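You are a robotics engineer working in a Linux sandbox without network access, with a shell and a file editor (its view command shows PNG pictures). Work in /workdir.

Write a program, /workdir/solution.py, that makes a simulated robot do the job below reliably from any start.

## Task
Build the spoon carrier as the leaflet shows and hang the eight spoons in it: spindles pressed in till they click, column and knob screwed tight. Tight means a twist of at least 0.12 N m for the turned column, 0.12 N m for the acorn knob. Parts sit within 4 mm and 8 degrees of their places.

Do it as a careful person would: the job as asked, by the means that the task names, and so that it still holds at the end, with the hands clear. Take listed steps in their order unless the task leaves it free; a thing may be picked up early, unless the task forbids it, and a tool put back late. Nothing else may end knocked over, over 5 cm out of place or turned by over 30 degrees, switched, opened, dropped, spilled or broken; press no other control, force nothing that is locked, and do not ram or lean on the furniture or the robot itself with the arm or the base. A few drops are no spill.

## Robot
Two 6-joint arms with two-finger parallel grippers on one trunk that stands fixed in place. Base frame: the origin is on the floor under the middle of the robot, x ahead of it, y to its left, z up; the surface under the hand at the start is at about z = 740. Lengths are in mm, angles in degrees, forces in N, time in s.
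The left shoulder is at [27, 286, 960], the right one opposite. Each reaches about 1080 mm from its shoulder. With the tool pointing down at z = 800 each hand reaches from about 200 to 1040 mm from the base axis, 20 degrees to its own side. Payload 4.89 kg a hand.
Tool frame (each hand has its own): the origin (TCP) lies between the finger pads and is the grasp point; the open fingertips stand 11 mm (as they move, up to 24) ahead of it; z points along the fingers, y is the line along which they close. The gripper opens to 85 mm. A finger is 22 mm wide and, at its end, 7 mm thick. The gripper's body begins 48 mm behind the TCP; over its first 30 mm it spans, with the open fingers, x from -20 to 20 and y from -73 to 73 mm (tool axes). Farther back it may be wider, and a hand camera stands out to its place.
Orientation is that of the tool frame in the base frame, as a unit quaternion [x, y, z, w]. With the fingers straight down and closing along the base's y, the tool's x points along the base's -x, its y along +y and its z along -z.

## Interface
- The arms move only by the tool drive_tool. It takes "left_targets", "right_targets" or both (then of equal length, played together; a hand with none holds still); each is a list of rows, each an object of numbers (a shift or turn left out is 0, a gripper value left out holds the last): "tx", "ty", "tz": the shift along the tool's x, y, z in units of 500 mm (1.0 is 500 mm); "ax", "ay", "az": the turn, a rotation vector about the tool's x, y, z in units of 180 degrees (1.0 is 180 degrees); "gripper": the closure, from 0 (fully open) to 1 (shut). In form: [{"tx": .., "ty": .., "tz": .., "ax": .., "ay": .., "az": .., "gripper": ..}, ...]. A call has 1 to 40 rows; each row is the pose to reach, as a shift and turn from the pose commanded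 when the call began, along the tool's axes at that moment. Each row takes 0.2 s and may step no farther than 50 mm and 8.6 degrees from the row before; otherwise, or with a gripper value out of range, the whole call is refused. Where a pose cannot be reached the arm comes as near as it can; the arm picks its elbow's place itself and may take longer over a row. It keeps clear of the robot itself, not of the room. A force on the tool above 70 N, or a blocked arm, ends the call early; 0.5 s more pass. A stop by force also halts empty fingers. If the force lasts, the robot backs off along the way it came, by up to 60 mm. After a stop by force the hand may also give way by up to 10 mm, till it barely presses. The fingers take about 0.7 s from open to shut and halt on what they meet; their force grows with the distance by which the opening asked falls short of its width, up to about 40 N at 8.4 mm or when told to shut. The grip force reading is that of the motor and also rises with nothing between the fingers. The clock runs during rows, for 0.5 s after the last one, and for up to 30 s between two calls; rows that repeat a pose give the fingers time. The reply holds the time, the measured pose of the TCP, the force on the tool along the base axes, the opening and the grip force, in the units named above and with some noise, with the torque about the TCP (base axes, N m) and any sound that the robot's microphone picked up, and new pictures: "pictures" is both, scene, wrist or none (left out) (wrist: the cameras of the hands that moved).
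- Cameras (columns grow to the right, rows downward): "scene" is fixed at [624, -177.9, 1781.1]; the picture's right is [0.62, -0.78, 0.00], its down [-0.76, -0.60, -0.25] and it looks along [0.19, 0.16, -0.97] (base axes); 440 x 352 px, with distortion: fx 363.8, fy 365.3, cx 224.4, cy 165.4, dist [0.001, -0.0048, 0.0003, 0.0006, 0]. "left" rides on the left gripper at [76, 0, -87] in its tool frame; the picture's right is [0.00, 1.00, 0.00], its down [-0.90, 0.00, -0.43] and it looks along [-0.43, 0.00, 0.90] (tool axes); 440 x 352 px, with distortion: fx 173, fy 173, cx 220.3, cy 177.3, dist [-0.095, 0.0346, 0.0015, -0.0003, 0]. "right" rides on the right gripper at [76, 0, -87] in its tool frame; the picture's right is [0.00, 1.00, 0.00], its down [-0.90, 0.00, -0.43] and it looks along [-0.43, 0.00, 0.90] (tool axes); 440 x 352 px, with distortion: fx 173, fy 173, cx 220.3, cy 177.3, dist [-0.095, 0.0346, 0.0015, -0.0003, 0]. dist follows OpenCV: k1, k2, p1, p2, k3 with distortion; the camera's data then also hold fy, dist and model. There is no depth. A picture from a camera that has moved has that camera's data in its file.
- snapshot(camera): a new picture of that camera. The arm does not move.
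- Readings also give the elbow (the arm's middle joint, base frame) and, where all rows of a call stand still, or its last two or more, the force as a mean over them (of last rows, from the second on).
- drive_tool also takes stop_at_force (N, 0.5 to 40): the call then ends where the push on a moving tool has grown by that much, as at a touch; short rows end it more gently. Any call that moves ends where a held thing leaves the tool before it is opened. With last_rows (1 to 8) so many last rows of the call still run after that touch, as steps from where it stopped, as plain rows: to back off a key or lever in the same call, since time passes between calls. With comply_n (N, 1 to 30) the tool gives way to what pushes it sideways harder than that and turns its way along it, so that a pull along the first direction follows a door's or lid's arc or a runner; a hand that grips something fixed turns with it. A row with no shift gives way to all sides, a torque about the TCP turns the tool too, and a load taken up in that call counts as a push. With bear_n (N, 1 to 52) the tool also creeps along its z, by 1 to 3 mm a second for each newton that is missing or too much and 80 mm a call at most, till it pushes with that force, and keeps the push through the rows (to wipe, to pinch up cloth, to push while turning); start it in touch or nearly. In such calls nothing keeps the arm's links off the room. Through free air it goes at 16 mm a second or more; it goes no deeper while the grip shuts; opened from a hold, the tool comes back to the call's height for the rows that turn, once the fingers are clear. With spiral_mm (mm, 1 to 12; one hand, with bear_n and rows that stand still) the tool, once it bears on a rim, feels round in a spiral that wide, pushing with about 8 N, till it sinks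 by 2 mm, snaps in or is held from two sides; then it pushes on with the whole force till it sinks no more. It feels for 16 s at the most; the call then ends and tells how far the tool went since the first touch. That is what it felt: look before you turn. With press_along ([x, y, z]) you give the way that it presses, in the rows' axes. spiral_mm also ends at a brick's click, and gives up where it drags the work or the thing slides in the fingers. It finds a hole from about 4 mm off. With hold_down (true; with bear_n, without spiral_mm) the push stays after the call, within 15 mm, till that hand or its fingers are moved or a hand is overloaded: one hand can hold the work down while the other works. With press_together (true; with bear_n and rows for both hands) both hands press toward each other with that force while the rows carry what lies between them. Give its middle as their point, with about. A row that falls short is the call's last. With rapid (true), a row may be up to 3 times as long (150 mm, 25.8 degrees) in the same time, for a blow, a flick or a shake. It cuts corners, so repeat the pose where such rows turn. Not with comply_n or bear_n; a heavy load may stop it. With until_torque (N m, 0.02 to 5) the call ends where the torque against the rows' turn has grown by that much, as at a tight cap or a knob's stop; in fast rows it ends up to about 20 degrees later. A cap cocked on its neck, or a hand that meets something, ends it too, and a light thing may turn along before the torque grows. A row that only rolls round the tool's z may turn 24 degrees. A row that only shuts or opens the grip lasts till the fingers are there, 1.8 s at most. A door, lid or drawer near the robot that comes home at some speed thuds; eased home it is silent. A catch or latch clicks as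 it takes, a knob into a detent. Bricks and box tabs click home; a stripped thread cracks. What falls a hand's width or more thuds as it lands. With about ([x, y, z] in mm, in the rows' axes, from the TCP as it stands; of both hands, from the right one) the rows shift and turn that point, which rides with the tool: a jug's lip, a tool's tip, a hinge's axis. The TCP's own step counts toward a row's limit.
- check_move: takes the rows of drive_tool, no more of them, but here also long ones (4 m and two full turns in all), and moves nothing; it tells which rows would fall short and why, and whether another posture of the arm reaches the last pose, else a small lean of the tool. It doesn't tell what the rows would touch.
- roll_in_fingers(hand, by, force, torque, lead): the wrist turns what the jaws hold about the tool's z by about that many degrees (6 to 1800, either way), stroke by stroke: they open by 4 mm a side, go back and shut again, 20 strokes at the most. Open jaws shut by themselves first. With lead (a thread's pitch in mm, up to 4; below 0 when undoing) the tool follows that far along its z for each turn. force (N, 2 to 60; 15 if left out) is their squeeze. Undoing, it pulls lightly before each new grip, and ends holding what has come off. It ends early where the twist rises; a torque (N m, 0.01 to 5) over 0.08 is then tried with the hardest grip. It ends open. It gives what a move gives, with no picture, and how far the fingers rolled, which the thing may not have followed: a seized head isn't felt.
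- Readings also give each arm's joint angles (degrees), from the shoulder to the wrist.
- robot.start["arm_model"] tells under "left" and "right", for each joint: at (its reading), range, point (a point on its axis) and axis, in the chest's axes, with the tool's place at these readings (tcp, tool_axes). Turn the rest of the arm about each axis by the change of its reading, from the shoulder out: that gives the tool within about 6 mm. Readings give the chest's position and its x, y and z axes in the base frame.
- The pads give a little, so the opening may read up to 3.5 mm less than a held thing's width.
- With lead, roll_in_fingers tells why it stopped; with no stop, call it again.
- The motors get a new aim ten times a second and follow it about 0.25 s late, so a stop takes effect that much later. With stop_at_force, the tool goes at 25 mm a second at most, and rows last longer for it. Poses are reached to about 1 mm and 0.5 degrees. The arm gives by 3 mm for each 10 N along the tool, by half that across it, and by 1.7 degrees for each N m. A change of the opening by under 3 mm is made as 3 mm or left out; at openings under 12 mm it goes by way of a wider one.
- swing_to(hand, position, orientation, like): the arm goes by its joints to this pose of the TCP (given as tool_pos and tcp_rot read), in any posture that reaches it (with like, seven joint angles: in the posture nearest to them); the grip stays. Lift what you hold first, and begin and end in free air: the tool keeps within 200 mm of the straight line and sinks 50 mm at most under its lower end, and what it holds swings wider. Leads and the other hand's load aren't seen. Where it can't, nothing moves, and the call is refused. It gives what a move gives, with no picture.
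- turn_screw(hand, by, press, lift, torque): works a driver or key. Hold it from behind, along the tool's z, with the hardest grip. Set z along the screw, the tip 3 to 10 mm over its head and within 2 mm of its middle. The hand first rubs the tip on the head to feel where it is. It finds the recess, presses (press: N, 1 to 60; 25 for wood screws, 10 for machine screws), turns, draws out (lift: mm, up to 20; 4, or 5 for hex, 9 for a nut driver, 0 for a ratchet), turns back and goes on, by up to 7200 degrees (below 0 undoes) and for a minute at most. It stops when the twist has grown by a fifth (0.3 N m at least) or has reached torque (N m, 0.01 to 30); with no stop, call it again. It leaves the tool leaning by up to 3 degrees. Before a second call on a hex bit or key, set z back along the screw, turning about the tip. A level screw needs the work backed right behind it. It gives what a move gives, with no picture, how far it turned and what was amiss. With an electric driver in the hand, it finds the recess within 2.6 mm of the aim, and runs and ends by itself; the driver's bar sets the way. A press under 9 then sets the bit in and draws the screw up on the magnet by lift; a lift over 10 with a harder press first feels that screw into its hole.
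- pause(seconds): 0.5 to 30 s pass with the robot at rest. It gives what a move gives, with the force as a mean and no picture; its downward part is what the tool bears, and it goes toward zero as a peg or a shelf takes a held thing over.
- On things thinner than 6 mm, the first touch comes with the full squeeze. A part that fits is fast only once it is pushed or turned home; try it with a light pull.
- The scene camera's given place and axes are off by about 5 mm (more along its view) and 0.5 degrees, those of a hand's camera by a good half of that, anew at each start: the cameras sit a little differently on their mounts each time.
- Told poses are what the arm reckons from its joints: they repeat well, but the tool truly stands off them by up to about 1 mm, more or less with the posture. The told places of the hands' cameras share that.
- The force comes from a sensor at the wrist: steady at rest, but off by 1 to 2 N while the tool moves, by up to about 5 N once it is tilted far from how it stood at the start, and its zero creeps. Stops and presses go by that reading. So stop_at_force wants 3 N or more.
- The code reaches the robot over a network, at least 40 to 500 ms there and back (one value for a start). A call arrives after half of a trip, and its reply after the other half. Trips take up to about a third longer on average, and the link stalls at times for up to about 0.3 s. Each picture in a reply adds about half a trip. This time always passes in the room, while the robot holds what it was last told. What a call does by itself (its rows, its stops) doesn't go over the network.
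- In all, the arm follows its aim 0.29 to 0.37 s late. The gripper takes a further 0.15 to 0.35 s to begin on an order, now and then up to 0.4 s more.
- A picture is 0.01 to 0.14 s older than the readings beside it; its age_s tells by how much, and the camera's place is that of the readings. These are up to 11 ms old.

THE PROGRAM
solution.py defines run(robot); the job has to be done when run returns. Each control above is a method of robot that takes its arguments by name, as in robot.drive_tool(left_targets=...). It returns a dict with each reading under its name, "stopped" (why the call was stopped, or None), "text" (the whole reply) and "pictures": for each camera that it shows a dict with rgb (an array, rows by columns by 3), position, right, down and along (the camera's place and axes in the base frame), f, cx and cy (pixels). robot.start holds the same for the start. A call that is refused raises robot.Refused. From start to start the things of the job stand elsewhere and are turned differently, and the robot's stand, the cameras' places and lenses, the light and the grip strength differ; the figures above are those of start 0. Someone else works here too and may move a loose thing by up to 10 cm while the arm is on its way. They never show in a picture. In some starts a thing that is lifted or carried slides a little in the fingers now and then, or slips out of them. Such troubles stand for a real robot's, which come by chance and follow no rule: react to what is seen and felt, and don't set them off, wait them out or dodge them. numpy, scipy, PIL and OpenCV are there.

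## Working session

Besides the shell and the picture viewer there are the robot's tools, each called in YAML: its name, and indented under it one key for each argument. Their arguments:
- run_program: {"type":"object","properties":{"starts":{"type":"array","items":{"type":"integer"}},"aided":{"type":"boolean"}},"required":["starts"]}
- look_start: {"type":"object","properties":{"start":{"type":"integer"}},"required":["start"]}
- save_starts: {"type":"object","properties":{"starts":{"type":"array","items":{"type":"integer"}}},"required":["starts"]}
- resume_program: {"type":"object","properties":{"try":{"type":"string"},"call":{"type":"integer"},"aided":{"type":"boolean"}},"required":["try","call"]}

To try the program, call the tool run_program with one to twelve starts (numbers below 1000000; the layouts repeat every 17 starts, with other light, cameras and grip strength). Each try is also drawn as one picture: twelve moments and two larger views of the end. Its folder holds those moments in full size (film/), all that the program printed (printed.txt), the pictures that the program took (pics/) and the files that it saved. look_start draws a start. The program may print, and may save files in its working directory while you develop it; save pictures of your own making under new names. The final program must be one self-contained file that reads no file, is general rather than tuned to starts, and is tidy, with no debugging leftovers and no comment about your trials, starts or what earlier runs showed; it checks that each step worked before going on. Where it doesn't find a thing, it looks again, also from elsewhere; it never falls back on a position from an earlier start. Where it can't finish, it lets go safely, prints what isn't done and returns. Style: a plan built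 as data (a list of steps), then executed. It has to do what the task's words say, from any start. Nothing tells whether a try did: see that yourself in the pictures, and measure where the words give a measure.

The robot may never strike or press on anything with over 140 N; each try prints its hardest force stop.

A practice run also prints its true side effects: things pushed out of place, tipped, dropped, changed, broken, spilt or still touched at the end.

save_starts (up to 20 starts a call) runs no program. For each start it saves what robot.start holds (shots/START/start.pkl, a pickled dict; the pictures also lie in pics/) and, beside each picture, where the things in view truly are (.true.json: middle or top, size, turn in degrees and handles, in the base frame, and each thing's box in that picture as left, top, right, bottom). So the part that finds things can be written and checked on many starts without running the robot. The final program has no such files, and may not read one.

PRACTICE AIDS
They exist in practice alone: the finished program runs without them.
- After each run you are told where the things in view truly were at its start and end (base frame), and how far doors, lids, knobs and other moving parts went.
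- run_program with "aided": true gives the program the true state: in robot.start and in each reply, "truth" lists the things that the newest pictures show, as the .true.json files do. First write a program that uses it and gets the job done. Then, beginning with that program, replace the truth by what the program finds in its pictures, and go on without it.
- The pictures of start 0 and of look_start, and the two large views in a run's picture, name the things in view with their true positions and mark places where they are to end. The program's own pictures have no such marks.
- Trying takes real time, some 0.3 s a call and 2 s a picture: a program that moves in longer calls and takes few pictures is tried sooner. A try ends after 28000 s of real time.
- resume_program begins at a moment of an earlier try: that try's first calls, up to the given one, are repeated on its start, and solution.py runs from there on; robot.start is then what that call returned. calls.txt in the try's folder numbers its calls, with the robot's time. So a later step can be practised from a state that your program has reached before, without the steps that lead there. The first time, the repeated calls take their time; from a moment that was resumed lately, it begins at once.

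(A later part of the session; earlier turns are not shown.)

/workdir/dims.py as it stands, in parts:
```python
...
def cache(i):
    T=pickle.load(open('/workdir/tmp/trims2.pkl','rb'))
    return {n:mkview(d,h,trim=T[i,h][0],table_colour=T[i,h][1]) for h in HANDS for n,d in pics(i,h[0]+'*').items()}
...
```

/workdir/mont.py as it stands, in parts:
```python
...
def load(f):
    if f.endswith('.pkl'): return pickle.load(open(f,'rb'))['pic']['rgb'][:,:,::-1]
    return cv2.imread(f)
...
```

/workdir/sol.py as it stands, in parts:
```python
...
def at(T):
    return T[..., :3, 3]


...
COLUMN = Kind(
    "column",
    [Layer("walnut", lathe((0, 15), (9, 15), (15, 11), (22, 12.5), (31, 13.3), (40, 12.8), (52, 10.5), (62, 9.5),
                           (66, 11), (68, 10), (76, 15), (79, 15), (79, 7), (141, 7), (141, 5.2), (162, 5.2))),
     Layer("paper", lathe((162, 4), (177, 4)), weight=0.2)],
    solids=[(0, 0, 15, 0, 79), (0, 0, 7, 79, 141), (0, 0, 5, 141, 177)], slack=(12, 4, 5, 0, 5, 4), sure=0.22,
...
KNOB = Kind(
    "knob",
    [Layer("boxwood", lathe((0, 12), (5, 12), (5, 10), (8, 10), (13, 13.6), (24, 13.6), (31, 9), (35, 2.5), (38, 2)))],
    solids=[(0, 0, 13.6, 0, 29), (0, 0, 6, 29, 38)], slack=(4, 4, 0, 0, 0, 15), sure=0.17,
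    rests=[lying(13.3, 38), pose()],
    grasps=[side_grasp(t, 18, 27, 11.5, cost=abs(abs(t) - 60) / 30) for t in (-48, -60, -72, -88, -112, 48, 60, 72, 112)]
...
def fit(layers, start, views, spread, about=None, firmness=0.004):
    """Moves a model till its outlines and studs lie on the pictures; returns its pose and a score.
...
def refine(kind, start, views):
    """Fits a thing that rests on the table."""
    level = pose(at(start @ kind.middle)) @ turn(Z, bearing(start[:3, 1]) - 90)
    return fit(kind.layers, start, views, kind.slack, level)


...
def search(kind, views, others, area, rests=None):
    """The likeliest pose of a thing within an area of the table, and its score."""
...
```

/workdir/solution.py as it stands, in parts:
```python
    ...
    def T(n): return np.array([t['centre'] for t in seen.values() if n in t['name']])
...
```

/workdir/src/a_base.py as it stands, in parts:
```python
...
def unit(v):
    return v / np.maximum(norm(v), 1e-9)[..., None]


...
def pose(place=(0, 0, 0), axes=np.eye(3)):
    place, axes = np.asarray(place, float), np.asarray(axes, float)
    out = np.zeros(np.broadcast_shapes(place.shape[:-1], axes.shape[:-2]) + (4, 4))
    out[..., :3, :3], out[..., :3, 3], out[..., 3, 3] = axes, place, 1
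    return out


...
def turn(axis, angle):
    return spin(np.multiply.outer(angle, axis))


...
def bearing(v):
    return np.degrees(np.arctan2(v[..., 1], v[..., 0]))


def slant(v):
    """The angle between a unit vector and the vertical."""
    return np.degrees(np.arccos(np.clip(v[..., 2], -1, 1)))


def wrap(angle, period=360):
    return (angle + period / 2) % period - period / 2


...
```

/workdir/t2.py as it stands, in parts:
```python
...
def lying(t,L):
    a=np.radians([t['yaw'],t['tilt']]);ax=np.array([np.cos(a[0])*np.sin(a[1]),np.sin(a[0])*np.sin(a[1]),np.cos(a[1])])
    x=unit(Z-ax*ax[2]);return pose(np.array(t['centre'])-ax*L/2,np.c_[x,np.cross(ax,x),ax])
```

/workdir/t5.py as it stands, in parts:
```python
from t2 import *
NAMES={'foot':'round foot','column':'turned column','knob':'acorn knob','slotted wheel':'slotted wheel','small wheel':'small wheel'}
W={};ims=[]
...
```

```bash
    """Costs and best turns, by hand, grasp and seat, of taking a part from a seat or setting it there."""
    parts = (np.array([seat.pose for seat in seats])[:, None] @ kind.turns).reshape(-1, 1, 4, 4)
    rises = np.repeat([seat.rise for seat in seats], len(kind.turns))
    costs = np.full((len(HANDS), len(kind.grasps), len(parts)), np.inf)
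    for (i, hand), (j, hold) in itertools.product(enumerate(HANDS), enumerate(kind.grasps)):
        tools = parts @ hold.pose
        able = np.flatnonzero(slant(-tools[:, 0, :3, 2]) < 95)
        for gap in (hold.opening, hold.width):
            if len(able):
                poses = (tools[able] @ shift(Z, np.linspace(0, -BACK_OFF, 4)) if gap == hold.opening
                         else shift(Z, np.outer(rises[able], (0, 0.3, 0.65, 1))) @ tools[able])
                cost = world.price(hand, poses, gap, but)
                costs[i, j, able] = cost if gap == hold.opening else np.maximum(cost, costs[i, j, able])
                able = able[np.isfinite(cost)]
        costs[i, j] += hold.cost / 2
    costs = costs.reshape(len(HANDS), len(kind.grasps), len(seats), len(kind.turns))
    return costs.min(-1), costs.argmin(-1)


def resting_places(world, part):
    """Seats where a part can wait: empty ones in its supply holder, else free spots of the table."""
    kind = part.kind
    if kind in SUPPLY:
        return world.seats(SUPPLY, kind)
    x, y, yaw = grid(np.arange(670, 900, 25), np.arange(-500, 501, 25), [0] if upright(kind.rests[0]) else EIGHTHS)
    places = pose(np.stack([x, y, np.full(len(x), TABLE)], -1)) @ turn(Z, yaw) @ kind.rests[0]
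    points = apply(places, kind.points)
    room = np.minimum(world.distance(points, [part]), norm((points - world.site)[..., :2]) - 95).min(1)
    free = (room > 22) & (apply(inverse(world.front), points)[..., 0].min(1) > 25)
    cost = (50 - room).clip(0) / 10 + norm(at(places) - world.site) / 150 + RANDOM.uniform(0, 2, len(room))
    return [Seat(None, places[i]) for i in np.argsort(cost) if free[i]][:36]


def plan_move(world, parts, seats, hand_in_use):
    """The next move that brings one of the parts to one of the seats, by way of a resting place if need be."""
    kind = parts[0].kind
    if not seats:
        raise Trouble(f"there is no free place for the {kind.name}")
    takes, take_turns = (np.concatenate(a, -1) for a in zip(*[handling(world, kind, [seat_of(p)], [p]) for p in parts]))
    takes += np.array([hand != hand_in_use for hand in HANDS])[:, None, None]
    gives, give_turns = handling(world, kind, seats, parts if len(parts) == 1 else ())
    costs = takes[..., None] + gives[..., None, :]
    pairs = costs.min((0, 1))
    matched = [(p, s) for p, s in zip(*linear_sum_assignment(pairs.clip(0, 30) ** 2)) if pairs[p, s] < np.inf]
    if matched:
        p, s = max(matched, key=lambda m: norm(at(seats[m[1]].pose) - shoulder(list(HANDS)[costs[:, :, m[0], m[1]].min(1).argmin()])))
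    if not matched or pairs[p, s] > 12:
        stop = int(takes.min((0, 1)).argmin()) if not matched else p
        rests = resting_places(world, parts[stop])
        if rests:
            waits, wait_turns = handling(world, kind, rests, [parts[stop]])
            onward = (waits + gives.min(-1, keepdims=True)).min((0, 1))
            there = takes[..., stop, None] + waits + onward
            if there.min() < (pairs[p, s] - 3 if matched else np.inf):
                h, g, r = np.unravel_index(there.argmin(), there.shape)
                return Move(list(HANDS)[h], parts[stop], kind.grasps[g], kind.turns[take_turns[h, g, stop]],
                            rests[r], kind.turns[wait_turns[h, g, r]])
    if not matched:
        raise Trouble(f"no way was found to take the {kind.name} to its place")
    h, g = np.unravel_index(costs[:, :, p, s].argmin(), costs.shape[:2])
    return Move(list(HANDS)[h], parts[p], kind.grasps[g], kind.turns[take_turns[h, g, p]],
                seats[s], kind.turns[give_turns[h, g, s]])


def in_the_way(world, places):
    """For each loose part: whether it lies too near to a carrier at each of the places."""
    needed = {COLUMN: 80, SLOTTED: 72, SMALL: 78, KNOB: 112}
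    return {part: norm((apply(part.pose, part.kind.points) - places[..., None, :])[..., :2]).min(-1) < needed[part.kind]
            for part in world.things if part.kind in needed}


def choose_site(world):
    """A place for the carrier that both hands reach, clear of the holders and of as many parts as can be."""
    foot = world.one(FOOT)
    places = np.r_[[at(foot.pose)], corners(np.arange(660, 830, 8), np.arange(-240, 241, 8), [TABLE])]
    reach = np.max([norm((places - shoulder(hand))[:, :2]) for hand in HANDS], 0)
    cost = ((reach - 770).clip(0) / 32) ** 2 + 1.0 * (np.arange(len(places)) > 0)
    cost += ((88 - apply(inverse(world.front), places)[:, 0]).clip(0) / 8) ** 2
    for kind, wanted in ((RACK, 165), (BLOCK, 150), (LEAFLET, 220)):
        others = [thing for thing in world.things if thing.kind is not kind]
        cost += ((wanted - world.distance(places + 5 * Z, others, wanted)) / 25) ** 2
    return places[(cost + 1.5 * sum(in_the_way(world, places).values())).argmin()]


def viewpoint(world, hand, now, thing, earlier=(), load=None):
    """A tool pose from which the hand's camera sees a thing well, and from another side than before."""
    target = thing.middle
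    near = 150 + 0.55 * min(thing.kind.size, 130)
    around, lean, heading, far = grid(EIGHTHS, (6, 18, 30, 42), EIGHTHS, (near, near + 45, near + 100))
    rays = pose(target) @ turn(Z, around) @ turn(Y, lean) @ turn(Z, heading - around) @ DOWN @ shift(Z, -far)
    tools = rays @ turn(Y, 9) @ pose(-CAMERA)
    cost = world.price(hand, tools[:, None], 85 if load is None else 30, load=load, wanted=28) + lean / 20 + (far - near) / 60
    sight = target + (at(rays) - target)[:, None] * np.linspace(0.05, 0.7, 14)[:, None]
    family = [other for other in world.things if root(other) is root(thing)]
    cost += 5 * (1 - world.distance(sight, [*family, load], 25).min(1) / 25)
    for view in earlier:
        cost += 0.2 * (30 - np.degrees(np.arccos((rays[:, :3, 2] @ unit(target - view.eye)).clip(-1, 1)))).clip(0)
    cost += norm(at(tools) - at(now)) / 400 + norm(rotation_vector(inverse(now) @ tools)) / 100
    if not np.isfinite(cost.min()):
        raise Trouble(f"the {hand} hand can't get a look at the {thing.kind.name}")
    return tools[cost.argmin()]
EOF
cat > src/g_arm.py <<'EOF'


# ---------------------------------------------------------------- moving

class Arm:
    """One arm with its gripper and camera."""

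    def __init__(self, robot, name, world):
        self.robot, self.name, self.world = robot, name, world
        self.reply, self.sounds = robot.start, ""
        self.trim, self.table_colour = np.zeros(6), None
        self.home = pose((430, 520 * HANDS[name], 1060)) @ DOWN

    def reading(self, name):
        return np.array(self.reply[f"{self.name}_{name}"], float)

    @property
    def pose(self):
        return pose(self.reading("tool_pos"), Rotation.from_quat(self.reading("tcp_rot")).as_matrix())

    @property
    def gap(self):
        return float(self.reading("finger_gap"))

    @property
    def held(self):
        return next((thing for thing in self.world.things if thing.holder is self), None)

    def call(self, control, **arguments):
        """Runs a control and returns why it was stopped, if it was."""
        before, part = self.pose, self.held
        try:
            self.reply = getattr(self.robot, control)(**arguments)
        except self.robot.Refused as refusal:
            raise Trouble(f"{control} was refused: {refusal}") from None
        self.sounds += str(self.reply.get("heard") or "")
        if part is not None and self.gap < 3:
            part.put(pose((*at((before + self.pose) / 2)[:2], TABLE)) @ part.kind.rests[0])
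            part.lost = True
            raise Trouble(f"the {part.kind.name} slipped out of the fingers")
        return self.reply["stopped"]

    def drive(self, poses, gap=None, **options):
        for first in range(0, len(poses), 21):
            steps = inverse(self.pose) @ np.array(poses[first:first + 21])
            rows = [dict(zip(("tx", "ty", "tz", "ax", "ay", "az"), map(float, row)))
                    for row in np.c_[at(steps) / 500, rotation_vector(steps) / 180]]
            if gap is not None:
                rows = [dict(row, gripper=1 - gap / 85) for row in rows]
            stopped = self.call("drive_tool", **{f"{self.name}_targets": rows}, **options)
            if stopped:
                return stopped

    def arrive(self, poses, gap=None):
        stopped = self.drive(poses, gap)
        if norm(at(self.pose) - at(poses[-1])) > 6:
            raise Trouble(f"the {self.name} arm didn't arrive: {stopped}")

    def line(self, goal, stride=25):
        self.arrive([*between(self.name, self.pose, goal, stride, 6), goal])

    def travel(self, goal, gap=None):
        self.arrive(self.world.route(self.name, self.pose, goal, self.gap if gap is None else gap, self.held), gap)

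    def feel(self, poses, force):
        """Follows poses until something is touched; tells whether that happened."""
        return bool(self.drive(poses, stop_at_force=force))

    def grip(self, gap):
        self.drive([self.pose], gap)

    def back_off(self):
        self.line(self.pose @ shift(Z, -BACK_OFF), 16)

    def look(self):
        picture = self.robot.snapshot(camera=self.name)["pictures"][self.name]
        return View(picture, self.pose, self.gap, self.trim, self.table_colour)


class Cell:
    """Both arms and what they know; one arm works while the other waits at its home."""

    def __init__(self, robot):
        self.world = World()
        self.arms = {name: Arm(robot, name, self.world) for name in HANDS}
        self.arm = self.arms["left"]

    def use(self, hand):
        for arm in self.arms.values():
            if arm.name != hand and norm(at(arm.pose) - at(arm.home)) > 20:
                arm.travel(arm.home)
        self.arm = self.arms.get(hand, self.arm)
        return self.arm

    def use_nearest(self, thing):
        if self.arm.held is not None:
            return self.arm
        return self.use(min(HANDS, key=lambda h: norm(thing.middle - shoulder(h)) - 60 * (h == self.arm.name)))
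EOF
cat > src/h_job.py <<'EOF'


# ---------------------------------------------------------------- looking

WHOLE_TABLE = (620, 1130, -600, 680)

# For the left hand's camera, mirrored for the right: its place, and the tool's heading and lean.
OVERVIEWS = [((700, 260, 1090), 0, 8), ((840, 300, 1120), -95, 22), ((850, 150, 1130), -150, 10),
             ((830, 130, 1060), 80, 22)]


def overview(cell, scatter=0.0):
    """Pictures of the whole table from both hands; the first round also calibrates their cameras."""
    views = []
    for hand in sorted(HANDS, key=lambda hand: hand != cell.arm.name):
        arm, side, own = cell.use(hand), HANDS[hand], []
        for place, heading, lean in OVERVIEWS:
            place = np.multiply(place, (1, side, 1)) + RANDOM.uniform((-1, -1, 0), (0, 1, 0.3)) * scatter
            tool = pose(place) @ turn(Z, heading * side) @ turn(Y, lean) @ DOWN @ pose(-CAMERA)
            if np.isfinite(cell.world.price(hand, tool[None, None], 85, wanted=20)[0]):
                arm.travel(tool, 85)
                own.append(arm.look())
        if arm.table_colour is None:
            arm.trim = calibrate(own)
            arm.table_colour = np.median([view.table_colour for view in own], 0)
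        views += [View(view.picture, view.tool, 85, arm.trim, arm.table_colour) for view in own]
    return views


def survey(cell):
    """Finds all the things on the table."""
    views, things = overview(cell, 0.0 if cell.arm.table_colour is None else 60.0), []
    for kind in (LEAFLET, RACK, BLOCK, SLOTTED, SMALL, FOOT, COLUMN, KNOB):
        T, score = search(kind, views, things, (880, 1220, -400, 400) if kind is LEAFLET else WHOLE_TABLE)
        if score < kind.sure:
            raise Trouble(f"the {kind.name} wasn't found")
        if kind is BLOCK:
            spindles = [Layer("boxwood", moved(SPINDLE.pieces, *SUPPLY[SPINDLE][1]))]
            T = max(T, T @ turn(Z, 180), key=lambda T: fit(spindles, T, views, (1, 1, 0, 0, 0, 0))[1])
        things.append(Thing(kind, T))
    cell.world.front, cell.world.things = front_edge(views, things), things
    for kind, (holder, places, *_) in SUPPLY.items():
        things += [Thing(kind, local, cell.world.one(holder)) for local in places]


def find(cell, thing, arm=None):
    """Measures a thing from close by; if it isn't there, looks around it and then over the whole table."""
    world, arm, views = cell.world, arm or cell.use_nearest(thing), []
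    others = [other for other in world.things if root(other) is not root(thing) and not other.lost]
    rests = None if thing.holder is None else [shift(Z, at(thing.local)[2])]
    for attempt in range(10):
        if attempt in (4, 8) and arm.held is None:
            T, score = search(thing.kind, overview(cell, 60.0), others, WHOLE_TABLE, rests)
            if score >= 0.7 * thing.kind.sure:
                world.update(thing, T)
            arm, views = cell.use_nearest(thing), []
        arm.travel(viewpoint(world, arm.name, arm.pose, thing, views, arm.held), 85 if arm.held is None else None)
        views.append(arm.look())
        if len(views) < 2:
            continue
        before = thing.middle
        T, score = search(thing.kind, views[-2:], others, np.repeat(before[:2], 2) + (-130, 130, -130, 130), rests)
        if score >= thing.kind.sure:
            world.update(thing, T)
            if norm(thing.middle - before) < 30:
                return
            views = []
    thing.lost = True
    raise Trouble(f"the {thing.kind.name} wasn't found")


def confirm(world, thing, view):
    """Checks in one picture that a thing is still about where it was, and corrects its pose."""
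    slack = np.multiply(thing.kind.slack, (1, 1, 0, 0, 0, 1)).clip(0, 7 if upright(thing.pose) else 1.5)
    T, score = fit(thing.kind.layers, thing.pose, [view], slack, pose(thing.middle))
    if score < 0.8 * thing.kind.sure:
        thing.lost = True
        raise Trouble(f"the {thing.kind.name} isn't where it was")
    world.update(thing, T)


def gauge(arm, view):
    """Measures how the held part sits in the fingers; it may have slid."""
    part, about = arm.held, arm.pose @ shift(Z, 14)
    snug = fit(part.kind.layers, part.pose, [view], (1.5, 0.6, 0.7, 0.8, 1.8, 1.5), about)
    slid = fit(part.kind.layers, part.pose, [view], (4, 0.6, 5, 1, 7, 3), about, firmness=0.008)
    T, score = slid if slid[1] > 1.15 * snug[1] + 0.03 else snug
    if score >= part.kind.sure:
        part.put(T, arm)


# ---------------------------------------------------------------- handling

def close_on(arm, part, tool, hold):
    """Brings the open fingers around a part and shuts them."""
    arm.line(tool @ shift(Z, -BACK_OFF + 6))
    if arm.feel(tool @ shift(Z, np.r_[np.linspace(6 - BACK_OFF, 0, 10), 0]), 7) and norm(at(arm.pose) - at(tool)) > 3:
        problem = "the fingers met something on their way to"
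    else:
        arm.grip(0)
        if abs(arm.gap - hold.width) < 4:
            return
        problem = "the fingers didn't close properly on"
        arm.grip(hold.opening)
    arm.back_off()
    root(part).lost = True
    raise Trouble(f"{problem} the {part.kind.name}")


def pick(arm, move):
    part, hold, origin = move.part, move.grasp, seat_of(move.part)
    arm.travel(part.pose @ move.take @ hold.pose @ shift(Z, -BACK_OFF), hold.opening)
    confirm(arm.world, root(part), arm.look())
    close_on(arm, part, part.pose @ move.take @ hold.pose, hold)
    local = inverse(arm.pose) @ part.pose @ move.take
    part.local, part.holder = shift(Y, -at(local @ hold.pose)[1]) @ local, arm
    arm.line(shift(Z, origin.rise) @ arm.pose, 14)
    if origin.holder is None:
        gauge(arm, arm.look())


def lower(arm, target, seat):
    """Lowers the held part into a seat by feel; returns how far it stays above it."""
    part = arm.held
    tool, depth = target @ inverse(part.local), seat.depth
    arm.line(shift(Z, depth + 7) @ tool, 18)
    entry = np.arange(depth + 7, max(depth - 8, 8), -2.0)
    heights = np.r_[depth + 7, entry, np.arange(depth - 8, 8, -4.5), np.arange(min(depth + 7, 8), -5, -2.0), -4]
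    arm.feel(shift(Z, heights) @ tool, 4)
    return at(part.pose)[2] - at(target)[2]


def place(cell, seat, give, hold):
    """Sets the held part into a seat and lets go; where it lands on the rim, it tries around that spot."""
    arm, world = cell.arm, cell.world
    part = arm.held
    seen_from_there = part.kind in SUPPLY and slant(-(seat.pose @ hold.pose)[:3, 2]) < 45
    for attempt, offset in enumerate([np.zeros(3)] * 2 + [*ring(1.7, 0, 6), *ring(3.3, 0, 8, 20)]):
        if attempt == 2 and part.kind in (COLUMN, KNOB) and seat.holder is not None:
            find(cell, world.carrier(), arm)
        arm.travel(shift(Z, seat.rise) @ seat.pose @ give @ inverse(part.local))
        if attempt < 3 or seen_from_there:
            view = arm.look()
            gauge(arm, view)
            if seen_from_there:
                confirm(world, seat.holder, view)
        target = pose(offset) @ seat.pose @ give
        arm.line(shift(Z, seat.rise) @ target @ inverse(part.local))
        if lower(arm, target, seat) < seat.play:
            part.put(seat.pose if seat.holder else shift(Z, at(target)[2] - at(part.pose)[2]) @ part.pose, seat.holder)
            arm.grip(hold.opening)
            arm.back_off()
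            return
        arm.line(shift(Z, seat.rise) @ target @ inverse(part.local), 14)
    raise Trouble(f"the {part.kind.name} didn't go into its place")


def carry(cell, parts, seats):
    """Brings one of the parts to one of the seats."""
    world, measured = cell.world, set()
    for _ in range(8):
        move = plan_move(world, parts, seats, cell.arm.name)
        arm = cell.use(move.hand)
        if move.part.holder is None and arm not in measured:
            if move.seat.holder is not None:
                find(cell, world.carrier() if move.seat in seats else move.seat.holder, arm)
            find(cell, move.part, cell.use(move.hand))
            measured.add(arm)
            continue
        pick(arm, move)
        place(cell, move.seat, move.give, move.grasp)
        if move.seat in seats:
            return
        measured.clear()
    raise Trouble(f"the {parts[0].kind.name} didn't get to its place")


def mount(cell, kind, count=1):
    """Sees to it that so many parts of a kind sit in the carrier."""
    world = cell.world
    if len(world.mounted(kind)) < count:
        carry(cell, [part for part in world.all(kind) if part not in world.mounted(kind)], world.seats(ASSEMBLY, kind))


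def from_above(cell, part, hold, gap, roll_weight=0.0):
    """Chooses a hand, and the turn about a mounted part's axis, for working on it from above."""
    tools = (part.pose @ part.kind.turns @ hold)[:, None] @ shift(Z, np.linspace(0, -BACK_OFF, 4))
    costs = np.array([cell.world.price(hand, tools, gap, [part]) + 2 * (hand != cell.arm.name)
                      + roll_weight * np.abs(posture(hand, tools[:, 0]).roll)
                      + norm(rotation_vector(inverse(cell.arms[hand].pose) @ tools[:, 0])) / 150 for hand in HANDS])
    if not np.isfinite(costs.min()):
        raise Trouble(f"no hand reaches the {part.kind.name} from above")
    h, k = np.unravel_index(costs.argmin(), costs.shape)
    return cell.use(list(HANDS)[h]), part.kind.turns[k] @ hold


# ---------------------------------------------------------------- the steps of the job

def set_foot(cell):
    """Clears a site that both hands reach and sets the foot there."""
    world = cell.world
    world.site = choose_site(world)
    for part, near in in_the_way(world, world.site).items():
        if near:
            carry(cell, [part], resting_places(world, part))
    if norm(at(world.one(FOOT).pose) - world.site) > 6:
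        carry(cell, [world.one(FOOT)], [Seat(None, pose(world.site))])


def twist(arm):
    """Turns what the fingers hold a little further and returns the torque that it bears."""
    arm.grip(0)
    before = arm.reading("ft_torque")
    arm.drive(arm.pose @ turn(Z, np.arange(1, 13) * 1.2), until_torque=TIGHTEN)
    return abs((arm.reading("ft_torque") - before)[2])


TIGHT, TIGHTEN, LEAD = 0.12, 0.2, 1.25


def screw_on(cell, kind, hold, turns):
    """Stands the column or the knob on its thread and screws it tight."""
    mount(cell, kind)
    world = cell.world
    part = world.one(kind)
    arm, grip = from_above(cell, part, hold.pose, hold.opening, 0.02)
    arm.travel(part.pose @ grip @ shift(Z, -BACK_OFF), hold.opening)
    confirm(world, world.carrier(), arm.look())
    close_on(arm, part, part.pose @ grip, hold)
    for _ in range(int(turns / 2) + 3):
        start = at(arm.pose)[2]
        stopped = arm.call("roll_in_fingers", hand=arm.name, by=720, lead=LEAD, torque=TIGHTEN, force=25)
        part.put(shift(Z, at(arm.pose)[2] - start) @ part.pose, part.holder)
        if stopped and twist(arm) > TIGHT * 1.1:
            part.fast = True
            break
    arm.grip(hold.opening)
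    arm.back_off()
    if not part.fast:
        raise Trouble(f"the {kind.name} didn't get tight")
    part.local = shift(Z, -turns * LEAD) @ ASSEMBLY[kind][1][0]


def press_in_spindle(cell, count):
    """Stands a spindle in the slotted wheel and presses on its tip with shut fingers till it clicks."""
    mount(cell, SPINDLE, count)
    for part in [part for part in cell.world.mounted(SPINDLE) if not part.fast]:
        arm, tip = from_above(cell, part, shift(Z, SPINDLE.length + fingertip(0) + 5) @ DOWN, 0)
        arm.travel(part.pose @ tip @ shift(Z, -20))
        arm.grip(0)
        arm.line(part.pose @ tip)
        arm.sounds = ""
        for force in (24, 34, 44, 50):
            arm.drive([arm.pose] * 7, bear_n=force)
            part.fast = "snap" in arm.sounds or "click" in arm.sounds
            if part.fast:
                break
        arm.drive(shift(Z, (10, 20, 30, 45)) @ arm.pose)
        if not part.fast:
            raise Trouble("the spindle didn't click")
        part.local = shift(Z, -at(part.local)[2]) @ part.local


def clear_hands(cell):
    cell.use(None)


def recover(cell):
    """After a mishap: sets down what is held and looks for what isn't where it was."""
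    world, arm = cell.world, cell.arm
    if arm.held is not None:
        part = arm.held
        hold = Grasp(inverse(part.local), arm.gap, arm.gap + 13, 0)
        seats = resting_places(world, part)
        costs, turns = handling(world, part.kind, seats, [part], [hold], [arm.name])
        if not np.isfinite(costs.min()):
            raise Trouble(f"there is nowhere to set down the {part.kind.name}")
        place(cell, seats[costs.argmin()], part.kind.turns[turns.flat[costs.argmin()]], hold)
    for thing in world.things:
        if thing.lost:
            find(cell, world.carrier() if thing.kind is FOOT else thing)


def let_go(cell):
    """Lowers what is still held till it touches, opens the fingers and takes both hands away."""
    arm = cell.arm
    try:
        if arm.held is not None:
            arm.feel(shift(Z, -np.arange(4, at(arm.pose)[2] - TABLE, 4)) @ arm.pose, 4)
            arm.held.put(arm.held.pose)
            arm.grip(min(arm.gap + 16, 85))
            arm.back_off()
        clear_hands(cell)
    except Trouble as trouble:
        print(f"The hands could not be taken away: {trouble}.")


@dataclass
class Step:
    name: str
    action: object
    arguments: tuple = ()


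PLAN = [
    Step("find the parts", survey),
    Step("set the foot where both hands reach it", set_foot),
    Step("screw the column tight onto the foot", screw_on, (COLUMN, grasp(0, 135, 14, 14, room=20), 4.0)),
    Step("slide the slotted wheel onto the column", mount, (SLOTTED,)),
    *[Step(f"press in spindle {n}", press_in_spindle, (n,)) for n in range(1, 9)],
    Step("set the small wheel onto the spindles", mount, (SMALL,)),
    Step("screw the knob tight", screw_on, (KNOB, grasp(0, 18, 27, 15), 6.4)),
    *[Step(f"hang spoon {n}", mount, (SPOON, n)) for n in range(1, 9)],
    Step("take the hands away", clear_hands),
]
ATTEMPTS = 6


def attempt(cell, step):
    """Carries out a step, again after a mishap; tells whether it was done."""
    for _ in range(ATTEMPTS):
        try:
            recover(cell)
            step.action(cell, *step.arguments)
            return True
        except Trouble as trouble:
            print(f"While trying to {step.name}: {trouble}.")
    return False


def run(robot):
    cell = Cell(robot)
    for index, step in enumerate(PLAN):
        if not attempt(cell, step):
            let_go(cell)
            print("Not done: " + "; ".join(step.name for step in PLAN[index:-1]) + ".")
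            return
    print("The carrier is built and the eight spoons hang in it.")
EOF
python3 - <<'EOF'
s=open('/workdir/src/f_plan.py').read()
s=s.replace("def handling(world, kind, seats, but):","def handling(world, kind, seats, but, grasps=None, hands=HANDS):")
a=s.index("def handling");b=s.index("def resting_places")
h=s[a:b].replace("len(HANDS)","len(hands)").replace("enumerate(HANDS)","enumerate(hands)").replace("kind.grasps","grasps").replace("    parts = (np","    grasps = grasps or kind.grasps\n    parts = (np")
s=s[:a]+h+s[b:]
open('/workdir/src/f_plan.py','w').write(s)
s=open('/workdir/src/a_base.py').read()
s=s.replace("import least_squares","import least_squares, linear_sum_assignment")
open('/workdir/src/a_base.py','w').write(s)
EOF
cat > fake.py <<'EOF'
"""kinematic dry run: planning only"""
import sol,sys,time,pickle
from sol import *
np.set_printoptions(precision=1,suppress=True,linewidth=170)
class Fake:
    class Refused(Exception): pass
    def __init__(s):
        s.T={'left':pose((536,165,1004))@DOWN,'right':pose((632,-267,1092))@DOWN};s.g={'left':85.,'right':85.};s.t=0;s.start=s.rep();s.width=0;s.n=0
    def rep(s,**k):
        d=dict(stopped=None,clock=s.t)
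        for h in HANDS: d.update({h+'_tool_pos':at(s.T[h]),h+'_tcp_rot':Rotation.from_matrix(s.T[h][:3,:3]).as_quat(),h+'_finger_gap':s.g[h],h+'_ft_torque':[0,0,0]})
        d.update(k);return d
    def drive_tool(s,**k):
        h='left' if 'left_targets' in k else 'right';rows=k[h+'_targets'];assert len(rows)<=40
        P=np.array([s.T[h]]+[s.T[h]@pose(np.array([r['tx'],r['ty'],r['tz']])*500)@spin(np.array([r['ax'],r['ay'],r['az']])*180) for r in rows])
        D=inverse(P[:-1])@P[1:];assert norm(at(D)).max()<48 and norm(rotation_vector(D)).max()<8.2,(norm(at(D)).max(),norm(rotation_vector(D)).max())
        s.T[h]=P[-1];s.t+=.2*len(rows)+.8
        if 'stop_at_force' in k and s.cell.arms[h].held is not None: s.T[h]=shift(Z,4)@P[-1]
        if 'gripper' in rows[-1]: s.g[h]=max((1-rows[-1]['gripper'])*85,s.width)
        if 'bear_n' in k: s.T[h]=s.T[h]@shift(Z,10);return s.rep(heard='snap')
        if 'until_torque' in k: return s.rep(**{h+'_ft_torque':[0,0,.2]})
        return s.rep()
    def roll_in_fingers(s,**k): s.t+=140;return s.rep(stopped='x')
def dry(w,front,verbose=False):
    r=Fake();cell=Cell(r);r.cell=cell;W=cell.world;K={k.name:k for k in (LEAFLET,RACK,BLOCK,SLOTTED,SMALL,FOOT,COLUMN,KNOB)}
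    W.things=[Thing(K[n],T) for n,T in w];W.front=front
    b=W.one(BLOCK)
    if b.pose[1,0]>0: b.local=b.local@turn(Z,180)
    for kind,(holder,places,*_) in SUPPLY.items(): W.things+=[Thing(kind,l,W.one(holder)) for l in places]
    class V:
        def __init__(s,arm): s.eye=at(arm.pose@pose(CAMERA));r.t+=.5;r.n+=1
    Arm.look=lambda a:V(a);sol.confirm=lambda *a:None;sol.gauge=lambda *a:None
    sol.search=lambda kind,*a:([t for t in W.all(kind)][0].pose,1)
    def co(arm,part,tool,hold):
        r.width=hold.width;CO(arm,part,tool,hold);r.width=0
    def tw(arm):
        return .2
    log=[]
    def pk(arm,m):
        c=handling(W,m.part.kind,[seat_of(m.part)],[m.part],[m.grasp],[arm.name])[0].min();c2=handling(W,m.part.kind,[m.seat],[m.part],[m.grasp],[arm.name])[0].min()
        j=[g is m.grasp for g in m.part.kind.grasps].index(True)
        log.append(f"{m.part.kind.name[:3]}{'' if m.seat.holder is not None and root(m.seat.holder).kind is FOOT else '>'}:{arm.name[0]}{j}/{c:.0f}/{c2:.0f}");PK(arm,m)
    sol.close_on,sol.pick,sol.twist=co,pk,tw
    t=time.time();ok=True
    for st in PLAN[1:]:
        if not attempt(cell,st): ok=False;break
    print('OK' if ok else 'FAIL',W.site[:2].round(),f'{r.t:.0f}s {r.n}pics cpu{time.time()-t:.0f}',' '.join(log),flush=True)
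    return ok
CO,PK=sol.close_on,sol.pick
if __name__=='__main__':
    W=pickle.load(open('tmp/worlds.pkl','rb'))
    for i in map(int,sys.argv[1:]):
        print(i,end=' ');dry(W[i][:-1],W[i][-1][1])
EOF
sh build.sh; python3 - <<'EOF'
s=open('/workdir/t5.py').read()
s=s.replace("        other=[x for x in search.info if norm(np.array(x[2])-th.middle)>30]\n","").replace("/{other[0][0] if other else 0:.2f}","")
s=s.replace("    print(s,","    fr=front_edge(vs,things);s+=f' front {fr[0,3]:.0f} {bearing(fr[:3,0]):.1f}'\n    print(s,").replace("for t in things]\n","for t in things]+[('front',fr)]\n")
s=s.replace("        th=Thing","        if K is KNOB or K is COLUMN: P,sc=search(K,[V[k] for k in V if K.name in k],things,np.repeat(at(P)[:2],2)+(-130,130,-130,130))\n        th=Thing")
open('/workdir/t5.py','w').write(s)
EOF
python3 t5.py | cut -c1-3,75-; python3 fake.py 4
```

```text
 0  colu 6/0.46 knob 2/0.36 front 602 0.0 12s
 1  colu 4/0.42 knob 1/0.35 front 602 0.0 12s
 2  colu 2/0.50 knob 1/0.43 front 602 0.0 9s
 3  colu 1/0.46 knob 3/0.34 front 602 0.0 12s
 4  colu 1/0.45 knob 2/0.30 front 602 0.0 13s
 5  colu 4/0.47 knob 2/0.34 front 602 0.0 12s
 6  colu 2/0.49 knob 3/0.30 front 602 0.0 12s
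 7  colu 1/0.44 knob 2/0.36 front 602 0.0 13s
 8  colu 8/0.47 knob 1/0.32 front 602 0.0 11s
 9  colu 3/0.45 knob 2/0.37 front 602 0.0 11s
10  colu 2/0.46 knob 5/0.39 front 602 0.0 9s
11  colu 1/0.50 knob 3/0.32 front 602 0.0 9s
12  colu 2/0.51 knob 10/0.25 front 602 0.0 8s
13  colu 3/0.46 knob 0/0.34 front 602 0.0 8s
14  colu 5/0.43 knob 1/0.36 front 602 0.0 12s
15  colu 1/0.37 knob 2/0.32 front 602 0.0 10s
16  colu 1/0.46 knob 1/0.36 front 602 0.0 10s
4 OK [696.  -8.] 1001s 62pics cpu10 col:l1/0/0 slo:l0/0/0 spi:l1/0/0 spi:l0/0/0 spi:l0/0/0 spi:l0/0/0 spi:l0/0/0 spi:l1/0/0 spi:l1/0/0 spi:l1/0/2 sma:l0/0/0 kno:r2/0/0 spo:r0/3/1 spo:r0/3/2 spo:r3/3/2 spo:r3/1/1 spo:r4/1/2 spo:r3/3/1 spo:r2/3/1 spo:r2/1/1
```

```bash
cd /workdir && (python3 fake.py 0 1 2 3 5 6 7 8 > tmp/f1.txt 2>&1 &  python3 fake.py 9 10 11 12 13 14 15 16 > tmp/f2.txt 2>&1; wait); cat tmp/f1.txt tmp/f2.txt | cut -c1-330
cat > t8.py <<'EOF'
from t2 import *
W=pickle.load(open('tmp/worlds.pkl','rb'))
for i in range(17):
    V=cache(i);w=dict(W[i]);T=tru(i);cl=[V[k] for k in V if 'column' in k];P=w['column'];c=np.array(T['turned column'][0]['centre'])
    m=at(P@COLUMN.middle);lev=pose((*m[:2],740))@turn(Z,bearing(P[:3,2]))
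    F,s=fit(COLUMN.layers,lev@lying(15,177),cl,(8,4,0,0,0,4),lev);G,s2=refine(COLUMN,P,cl)
    kv=[V[k] for k in V if 'knob' in k];kc=np.array(T['acorn knob'][0]['centre']);o=[]
    for r in KNOB.rests:
        K,sk=search(KNOB,kv,[],np.repeat(kc[:2],2)+(-20,20,-20,20),[r]);o+=[at(K@KNOB.middle)-kc,round(sk,2),round(wrap(bearing(K[:3,2])-T['acorn knob'][0]['yaw']))]
    print(i,'ang',round(np.degrees(np.arccos(unit(cl[0].eye-c)@unit(cl[1].eye-c)))),'flat',at(F@COLUMN.middle)-c,round(s,3),'free',at(G@COLUMN.middle)-c,round(slant(G[:3,2])),round(s2,3),'| knob',*o[:3],o[4])
EOF
python3 t8.py
```

```text
0 While trying to screw the column tight onto the foot: no way was found to take the column to its place.
While trying to screw the column tight onto the foot: no way was found to take the column to its place.
While trying to screw the column tight onto the foot: no way was found to take the column to its place.
While trying to screw the column tight onto the foot: no way was found to take the column to its place.
While trying to screw the column tight onto the foot: no way was found to take the column to its place.
While trying to screw the column tight onto the foot: no way was found to take the column to its place.
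FAIL [692. -16.] 58s 10pics cpu10 sma>:l0/0/0 foo>:l4/0/0
1 While trying to hang spoon 8: no way was found to take the spoon to its place.
While trying to hang spoon 8: no way was found to take the spoon to its place.
While trying to hang spoon 8: no way was found to take the spoon to its place.
While trying to hang spoon 8: no way was found to take the spoon to its place.
While trying to hang spoon 8: no way was found to take the spoon to its place.
While trying to hang spoon 8: no way was found to take the spoon to its place.
FAIL [692. -16.] 982s 65pics cpu12 foo>:l4/0/0 col:l2/1/0 slo:l0/0/0 spi:l1/0/0 spi:l0/0/0 spi:l0/0/0 spi:l0/0/0 spi:l0/0/0 spi:l0/0/0 spi:l0/0/0 spi:l1/0/2 sma:l0/0/0 kno:r2/2/0 spo:r0/3/1 spo:r0/0/1 spo:r3/2/1 spo:r3/0/1 spo:r3/2/1 spo:r3/0/1 spo:r3/2/1
2 OK [692.  32.] 1028s 67pics cpu10 foo>:l0/0/0 col:l1/0/0 slo:l0/0/0 spi:l0/0/0 spi:l0/0/0 spi:l0/0/0 spi:l0/0/0 spi:l0/0/0 spi:l0/0/0 spi:l0/0/0 spi:l1/0/2 sma:l0/0/0 kno:l1/0/0 spo:r0/3/1 spo:r0/3/1 spo:r3/3/1 spo:l4/1/2 spo:r3/0/1 spo:r3/3/1 spo:r3/0/1 spo:r3/0/1
3 While trying to screw the column tight onto the foot: no way was found to take the column to its place.
While trying to screw the column tight onto the foot: no way was found to take the column to its place.
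While trying to screw the column tight onto the foot: no way was found to take the column to its place.
While trying to screw the column tight onto the foot: no way was found to take the column to its place.
While trying to screw the column tight onto the foot: no way was found to take the column to its place.
While trying to screw the column tight onto the foot: no way was found to take the column to its place.
FAIL [692. -16.] 61s 10pics cpu9 sma>:l0/0/0 foo>:l5/0/0
5 OK [692.  16.] 1062s 72pics cpu10 sma>:l0/0/0 foo>:l5/0/0 col:l9/2/1 slo:l0/0/0 spi:l0/0/0 spi:l0/0/0 spi:l0/0/0 spi:l0/0/0 spi:l0/0/0 spi:l0/0/0 spi:l0/0/0 spi:l1/0/2 sma:l0/0/0 kno:l1/0/0 spo:r0/3/1 spo:r0/3/1 spo:l3/1/1 spo:r3/3/1 spo:r3/0/1 spo:r3/3/1 spo:r3/1/1 spo:r3/1/1
6 While trying to screw the column tight onto the foot: no way was found to take the column to its place.
While trying to screw the column tight onto the foot: no way was found to take the column to its place.
While trying to screw the column tight onto the foot: no way was found to take the column to its place.
While trying to screw the column tight onto the foot: no way was found to take the column to its place.
While trying to screw the column tight onto the foot: no way was found to take the column to its place.
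While trying to screw the column tight onto the foot: no way was found to take the column to its place.
FAIL [692. -16.] 64s 10pics cpu10 sma>:l0/0/0 foo>:l5/1/0
7 While trying to hang spoon 8: no way was found to take the spoon to its place.
While trying to hang spoon 8: no way was found to take the spoon to its place.
While trying to hang spoon 8: no way was found to take the spoon to its place.
While trying to hang spoon 8: no way was found to take the spoon to its place.
While trying to hang spoon 8: no way was found to take the spoon to its place.
While trying to hang spoon 8: no way was found to take the spoon to its place.
FAIL [692. -16.] 1003s 70pics cpu10 sma>:l0/0/0 foo>:l0/0/0 col:l2/0/0 slo:l0/0/0 spi:l1/0/0 spi:l0/0/0 spi:l0/0/0 spi:l0/0/0 spi:l1/0/0 spi:l0/0/0 spi:l0/1/0 spi:l1/0/2 sma:l0/0/0 kno:r3/2/1 spo:r0/3/1 spo:r0/3/1 spo:r3/2/1 spo:r3/2/1 spo:r3/3/1 spo:r3/0/1 spo:r3/3/1
8 While trying to screw the knob tight: no way was found to take the knob to its place.
While trying to screw the knob tight: no way was found to take the knob to its place.
While trying to screw the knob tight: no way was found to take the knob to its place.
While trying to screw the knob tight: no way was found to take the knob to its place.
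While trying to screw the knob tight: no way was found to take the knob to its place.
While trying to screw the knob tight: no way was found to take the knob to its place.
FAIL [692.  56.] 585s 48pics cpu11 sma>:l0/0/0 foo>:l5/0/0 col:l6/1/1 slo:l0/0/0 spi:l1/0/0 spi:l0/0/0 spi:l0/0/0 spi:l0/0/0 spi:l0/0/0 spi:l1/0/0 spi:l1/0/0 spi:l1/0/2 sma:l0/0/0
9 OK [684.  88.] 1053s 72pics cpu15 col>:l1/0/0 foo>:l4/1/0 col:l1/0/0 slo:l0/0/0 spi:l0/0/0 spi:l0/0/0 spi:l0/0/0 spi:l0/0/0 spi:l0/0/0 spi:l1/0/0 spi:l1/0/0 spi:l1/0/2 sma:l0/0/0 kno:r3/3/1 spo:r0/3/1 spo:r0/3/0 spo:r3/2/1 spo:r3/3/1 spo:r3/2/1 spo:l3/0/1 spo:l3/3/1 spo:l3/1/1
10 While trying to screw the column tight onto the foot: no way was found to take the column to its place.
While trying to screw the column tight onto the foot: no way was found to take the column to its place.
While trying to screw the column tight onto the foot: no way was found to take the column to its place.
While trying to screw the column tight onto the foot: no way was found to take the column to its place.
While trying to screw the column tight onto the foot: no way was found to take the column to its place.
While trying to screw the column tight onto the foot: no way was found to take the column to its place.
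FAIL [692.   8.] 62s 10pics cpu9 sma>:l0/0/0 foo>:l5/0/0
11 While trying to screw the column tight onto the foot: no way was found to take the column to its place.
While trying to screw the column tight onto the foot: no way was found to take the column to its place.
While trying to screw the column tight onto the foot: no way was found to take the column to its place.
While trying to screw the column tight onto the foot: no way was found to take the column to its place.
While trying to screw the column tight onto the foot: no way was found to take the column to its place.
While trying to screw the column tight onto the foot: no way was found to take the column to its place.
FAIL [692. -16.] 33s 5pics cpu8 foo>:l4/0/0
12 While trying to screw the column tight onto the foot: no way was found to take the column to its place.
While trying to screw the column tight onto the foot: no way was found to take the column to its place.
While trying to screw the column tight onto the foot: no way was found to take the column to its place.
While trying to screw the column tight onto the foot: no way was found to take the column to its place.
While trying to screw the column tight onto the foot: no way was found to take the column to its place.
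While trying to screw the column tight onto the foot: no way was found to take the column to its place.
FAIL [692.  24.] 30s 5pics cpu9 foo>:l0/0/0
13 While trying to screw the knob tight: no way was found to take the knob to its place.
While trying to screw the knob tight: no way was found to take the knob to its place.
While trying to screw the knob tight: no way was found to take the knob to its place.
While trying to screw the knob tight: no way was found to take the knob to its place.
While trying to screw the knob tight: no way was found to take the knob to its place.
While trying to screw the knob tight: no way was found to take the knob to its place.
FAIL [692.  56.] 547s 43pics cpu11 foo>:l0/0/0 col:l1/0/0 slo:l0/0/0 spi:l0/0/0 spi:l0/0/0 spi:l0/0/0 spi:l0/0/0 spi:l0/0/0 spi:l0/0/0 spi:l0/0/0 spi:l1/0/2 sma:l0/0/0
14 OK [684.  88.] 1077s 72pics cpu14 kno>:l6/0/0 foo>:l3/1/1 col:l10/1/1 slo:l0/0/0 spi:l0/0/0 spi:l0/0/0 spi:l0/0/0 spi:l0/0/0 spi:l0/0/0 spi:l0/0/0 spi:l0/0/0 spi:l1/0/2 sma:l0/0/0 kno:r2/1/0 spo:r0/3/0 spo:r0/3/1 spo:r3/3/1 spo:r3/1/1 spo:l3/1/2 spo:r3/3/1 spo:r3/3/1 spo:l3/1/1
15 While trying to hang spoon 8: no way was found to take the spoon to its place.
While trying to hang spoon 8: no way was found to take the spoon to its place.
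While trying to hang spoon 8: no way was found to take the spoon to its place.
While trying to hang spoon 8: no way was found to take the spoon to its place.
While trying to hang spoon 8: no way was found to take the spoon to its place.
While trying to hang spoon 8: no way was found to take the spoon to its place.
FAIL [692. -16.] 984s 65pics cpu10 foo>:l0/0/0 col:l9/1/1 slo:l0/0/0 spi:l0/0/0 spi:l0/0/0 spi:l0/0/0 spi:l0/0/0 spi:l0/0/0 spi:l0/0/0 spi:l0/0/0 spi:l1/0/2 sma:l0/0/0 kno:r1/0/0 spo:r0/3/1 spo:r0/3/1 spo:r3/3/1 spo:r3/1/1 spo:r3/1/1 spo:r3/3/1 spo:r2/3/1
16 While trying to hang spoon 8: no way was found to take the spoon to its place.
While trying to hang spoon 8: no way was found to take the spoon to its place.
While trying to hang spoon 8: no way was found to take the spoon to its place.
While trying to hang spoon 8: no way was found to take the spoon to its place.
While trying to hang spoon 8: no way was found to take the spoon to its place.
While trying to hang spoon 8: no way was found to take the spoon to its place.
FAIL [692. -16.] 989s 65pics cpu10 foo>:l0/0/0 col:l9/1/1 slo:l0/0/0 spi:l1/0/0 spi:l0/0/0 spi:l0/0/0 spi:l0/0/0 spi:l0/0/0 spi:l0/0/0 spi:l0/0/0 spi:l1/0/2 sma:l0/0/0 kno:r2/1/0 spo:r0/3/1 spo:r0/0/1 spo:r3/2/1 spo:r3/0/1 spo:r3/2/1 spo:r3/0/1 spo:r3/2/1Traceback (most recent call last):
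  File "/workdir/t8.py", line 6, in <module>
    F,s=fit(COLUMN.layers,lev@lying(15,177),cl,(8,4,0,0,0,4),lev);G,s2=refine(COLUMN,P,cl)
                              ~~~~~^^^^^^^^
  File "/workdir/t2.py", line 19, in lying
    a=np.radians([t['yaw'],t['tilt']]);ax=np.array([np.cos(a[0])*np.sin(a[1]),np.sin(a[0])*np.sin(a[1]),np.cos(a[1])])
                  ~^^^^^^^
TypeError: 'int' object is not subscriptable
```

```bash
cd /workdir && grep -h "TRUE slotted\|TRUE small\|TRUE round" runs/020_start4/printed.txt runs/021_start4/printed.txt | cut -c1-70; python3 - <<'EOF'
import pickle,glob
for f in sorted(glob.glob('runs/021_start4/*.pkl')):
    print(f[-6:-4],[(t['yaw'],t['tilt']) for t in pickle.load(open(f,'rb'))['truth'] or [] if 'wheel' in t['name']],end='; ')
EOF
sed -i 's/^from t2 import \*/from t2 import *\nfrom sol import lying/' t8.py; python3 t8.py
```

```text
   TRUE round foot [696.0, -7.0, 766.0] -180.0 0 [740.0, 792.0]
   TRUE slotted wheel [696.0, -8.0, 865.0] -106.0 0 [854.0, 876.0]
   TRUE small wheel [696.0, -7.0, 927.0] -16.0 0 [916.0, 938.0]
   TRUE round foot [696.0, -7.0, 766.0] -180.0 0 [740.0, 792.0]
   TRUE slotted wheel [696.0, -7.0, 865.0] -107.0 0 [854.0, 876.0]
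   TRUE small wheel [696.0, -7.0, 927.0] -17.0 0 [916.0, 938.0]
   TRUE round foot [696.0, -7.0, 766.0] -180.0 0 [740.0, 792.0]
   TRUE slotted wheel [696.0, -7.0, 865.0] -106.0 0 [854.0, 876.0]
   TRUE small wheel [696.0, -7.0, 927.0] -16.0 0 [916.0, 938.0]
   TRUE slotted wheel [696.0, -8.0, 865.0] -106.0 0 [854.0, 876.0]
   TRUE slotted wheel [696.0, -8.0, 865.0] -106.0 0 [854.0, 876.0]
   TRUE slotted wheel [696.0, -8.0, 865.0] -106.0 0 [854.0, 876.0]
a0 [(-106.0, 0), (-16.0, 0)]; a1 [(-106.0, 0), (-16.0, 0)]; a2 [(-106.0, 0), (-16.0, 0)]; b0 [(-106.0, 0), (-16.0, 0)]; b1 [(-106.0, 0), (-16.0, 0)]; b2 [(-106.0, 0), (-16.0, 0)]; c0 [(-106.0, 0), (-16.0, 0)]; c1 [(-106.0, 0), (-16.0, 0)]; c2 [(-106.0, 0), (-16.0, 0)]; d0 [(-106.0, 0), (-16.0, 0)]; d1 [(-106.0, 0), (-16.0, 0)]; d2 [(-106.0, 0), (-16.0, 0)]; e0 [(-106.0, 1), (-16.0, 1)]; e1 [(-106.0, 1), (-16.0, 1)]; e2 [(-106.0, 1), (-16.0, 1)]; f0 [(-106.0, 0), (-16.0, 0)]; f1 [(-106.0, 0), (-16.0, 0)]; f2 [(-106.0, 0), (-16.0, 0)]; /v [(-106.0, 0), (-16.0, 0)]; 0 ang 13 flat [ 0.16 -0.58  0.  ] 0.455 free [-1.25 -0.61  3.11] 90 0.46 | knob [-0.35  1.97  0.3 ] 0.36 -1 0.24
1 ang 13 flat [1.49 0.87 0.  ] 0.421 free [0.94 0.91 1.69] 90 0.425 | knob [ 0.71 -0.86  0.3 ] 0.35 -4 0.3
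2 ang 16 flat [-1.09  1.41  0.  ] 0.493 free [-1.28  1.1   0.12] 89 0.5 | knob [-0.73  0.57  0.3 ] 0.42 0 0.3
3 ang 22 flat [-0.46 -0.58  0.  ] 0.453 free [-0.71 -0.34  0.32] 89 0.457 | knob [1.27 3.08 0.3 ] 0.34 -1 0.27
4 ang 15 flat [-0.3  -0.13  0.  ] 0.452 free [-0.3  -0.13  0.3 ] 89 0.453 | knob [-7.51 -0.04  0.3 ] 0.29 178 0.27
5 ang 16 flat [-0.64  0.13  0.  ] 0.467 free [-0.65 -0.22  2.4 ] 90 0.473 | knob [-1.76  1.37  0.3 ] 0.34 3 0.34
6 ang 22 flat [-0.07  0.07  0.  ] 0.481 free [-0.99  0.17  1.43] 89 0.488 | knob [ 0.88 -2.23  0.3 ] 0.3 -6 0.28
7 ang 16 flat [-0.37  0.04  0.  ] 0.443 free [-0.45  0.01  0.81] 90 0.444 | knob [-1.66 -1.29  0.3 ] 0.36 4 0.38
8 ang 12 flat [ 0.71 -0.13  0.  ] 0.453 free [-1.74  1.18  6.52] 87 0.476 | knob [-0.14 -1.13  0.3 ] 0.32 -1 0.23
9 ang 16 flat [-1.24  1.47  0.  ] 0.447 free [-1.58  1.37  1.83] 90 0.45 | knob [-0.41 -1.93  0.3 ] 0.37 2 0.23
10 ang 17 flat [ 11.77   0.79 -15.  ] 0.337 free [ 1.17  0.38 -0.67] 91 0.461 | knob [1.49 4.61 0.3 ] 0.39 1 0.29
11 ang 17 flat [-0.02  0.44  0.  ] 0.5 free [ 0.03  0.46 -0.12] 89 0.505 | knob [-0.23  3.21  0.3 ] 0.32 -11 0.24
12 ang 18 flat [0.86 0.9  0.  ] 0.5 free [-0.07  0.76  1.45] 90 0.507 | knob [-2.68  0.2   0.3 ] 0.24 -21 0.21
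13 ang 15 flat [ 1.08  0.72 -6.  ] 0.438 free [-0.85  0.58  2.9 ] 84 0.459 | knob [0.02 0.16 0.3 ] 0.34 4 0.32
14 ang 16 flat [0.26 0.86 0.  ] 0.43 free [-0.59  0.73  3.44] 88 0.435 | knob [0.61 1.73 0.3 ] 0.35 -4 0.28
15 ang 15 flat [ 1.02  1.34 -1.  ] 0.354 free [-0.19 -0.2   2.48] 98 0.372 | knob [ 1.74 -1.16  0.3 ] 0.32 -3 0.23
16 ang 16 flat [  1.15   3.37 -16.  ] 0.315 free [ 0.5   0.95 -0.38] 91 0.454 | knob [-0.1  -0.86  0.3 ] 0.36 -2 0.29
```

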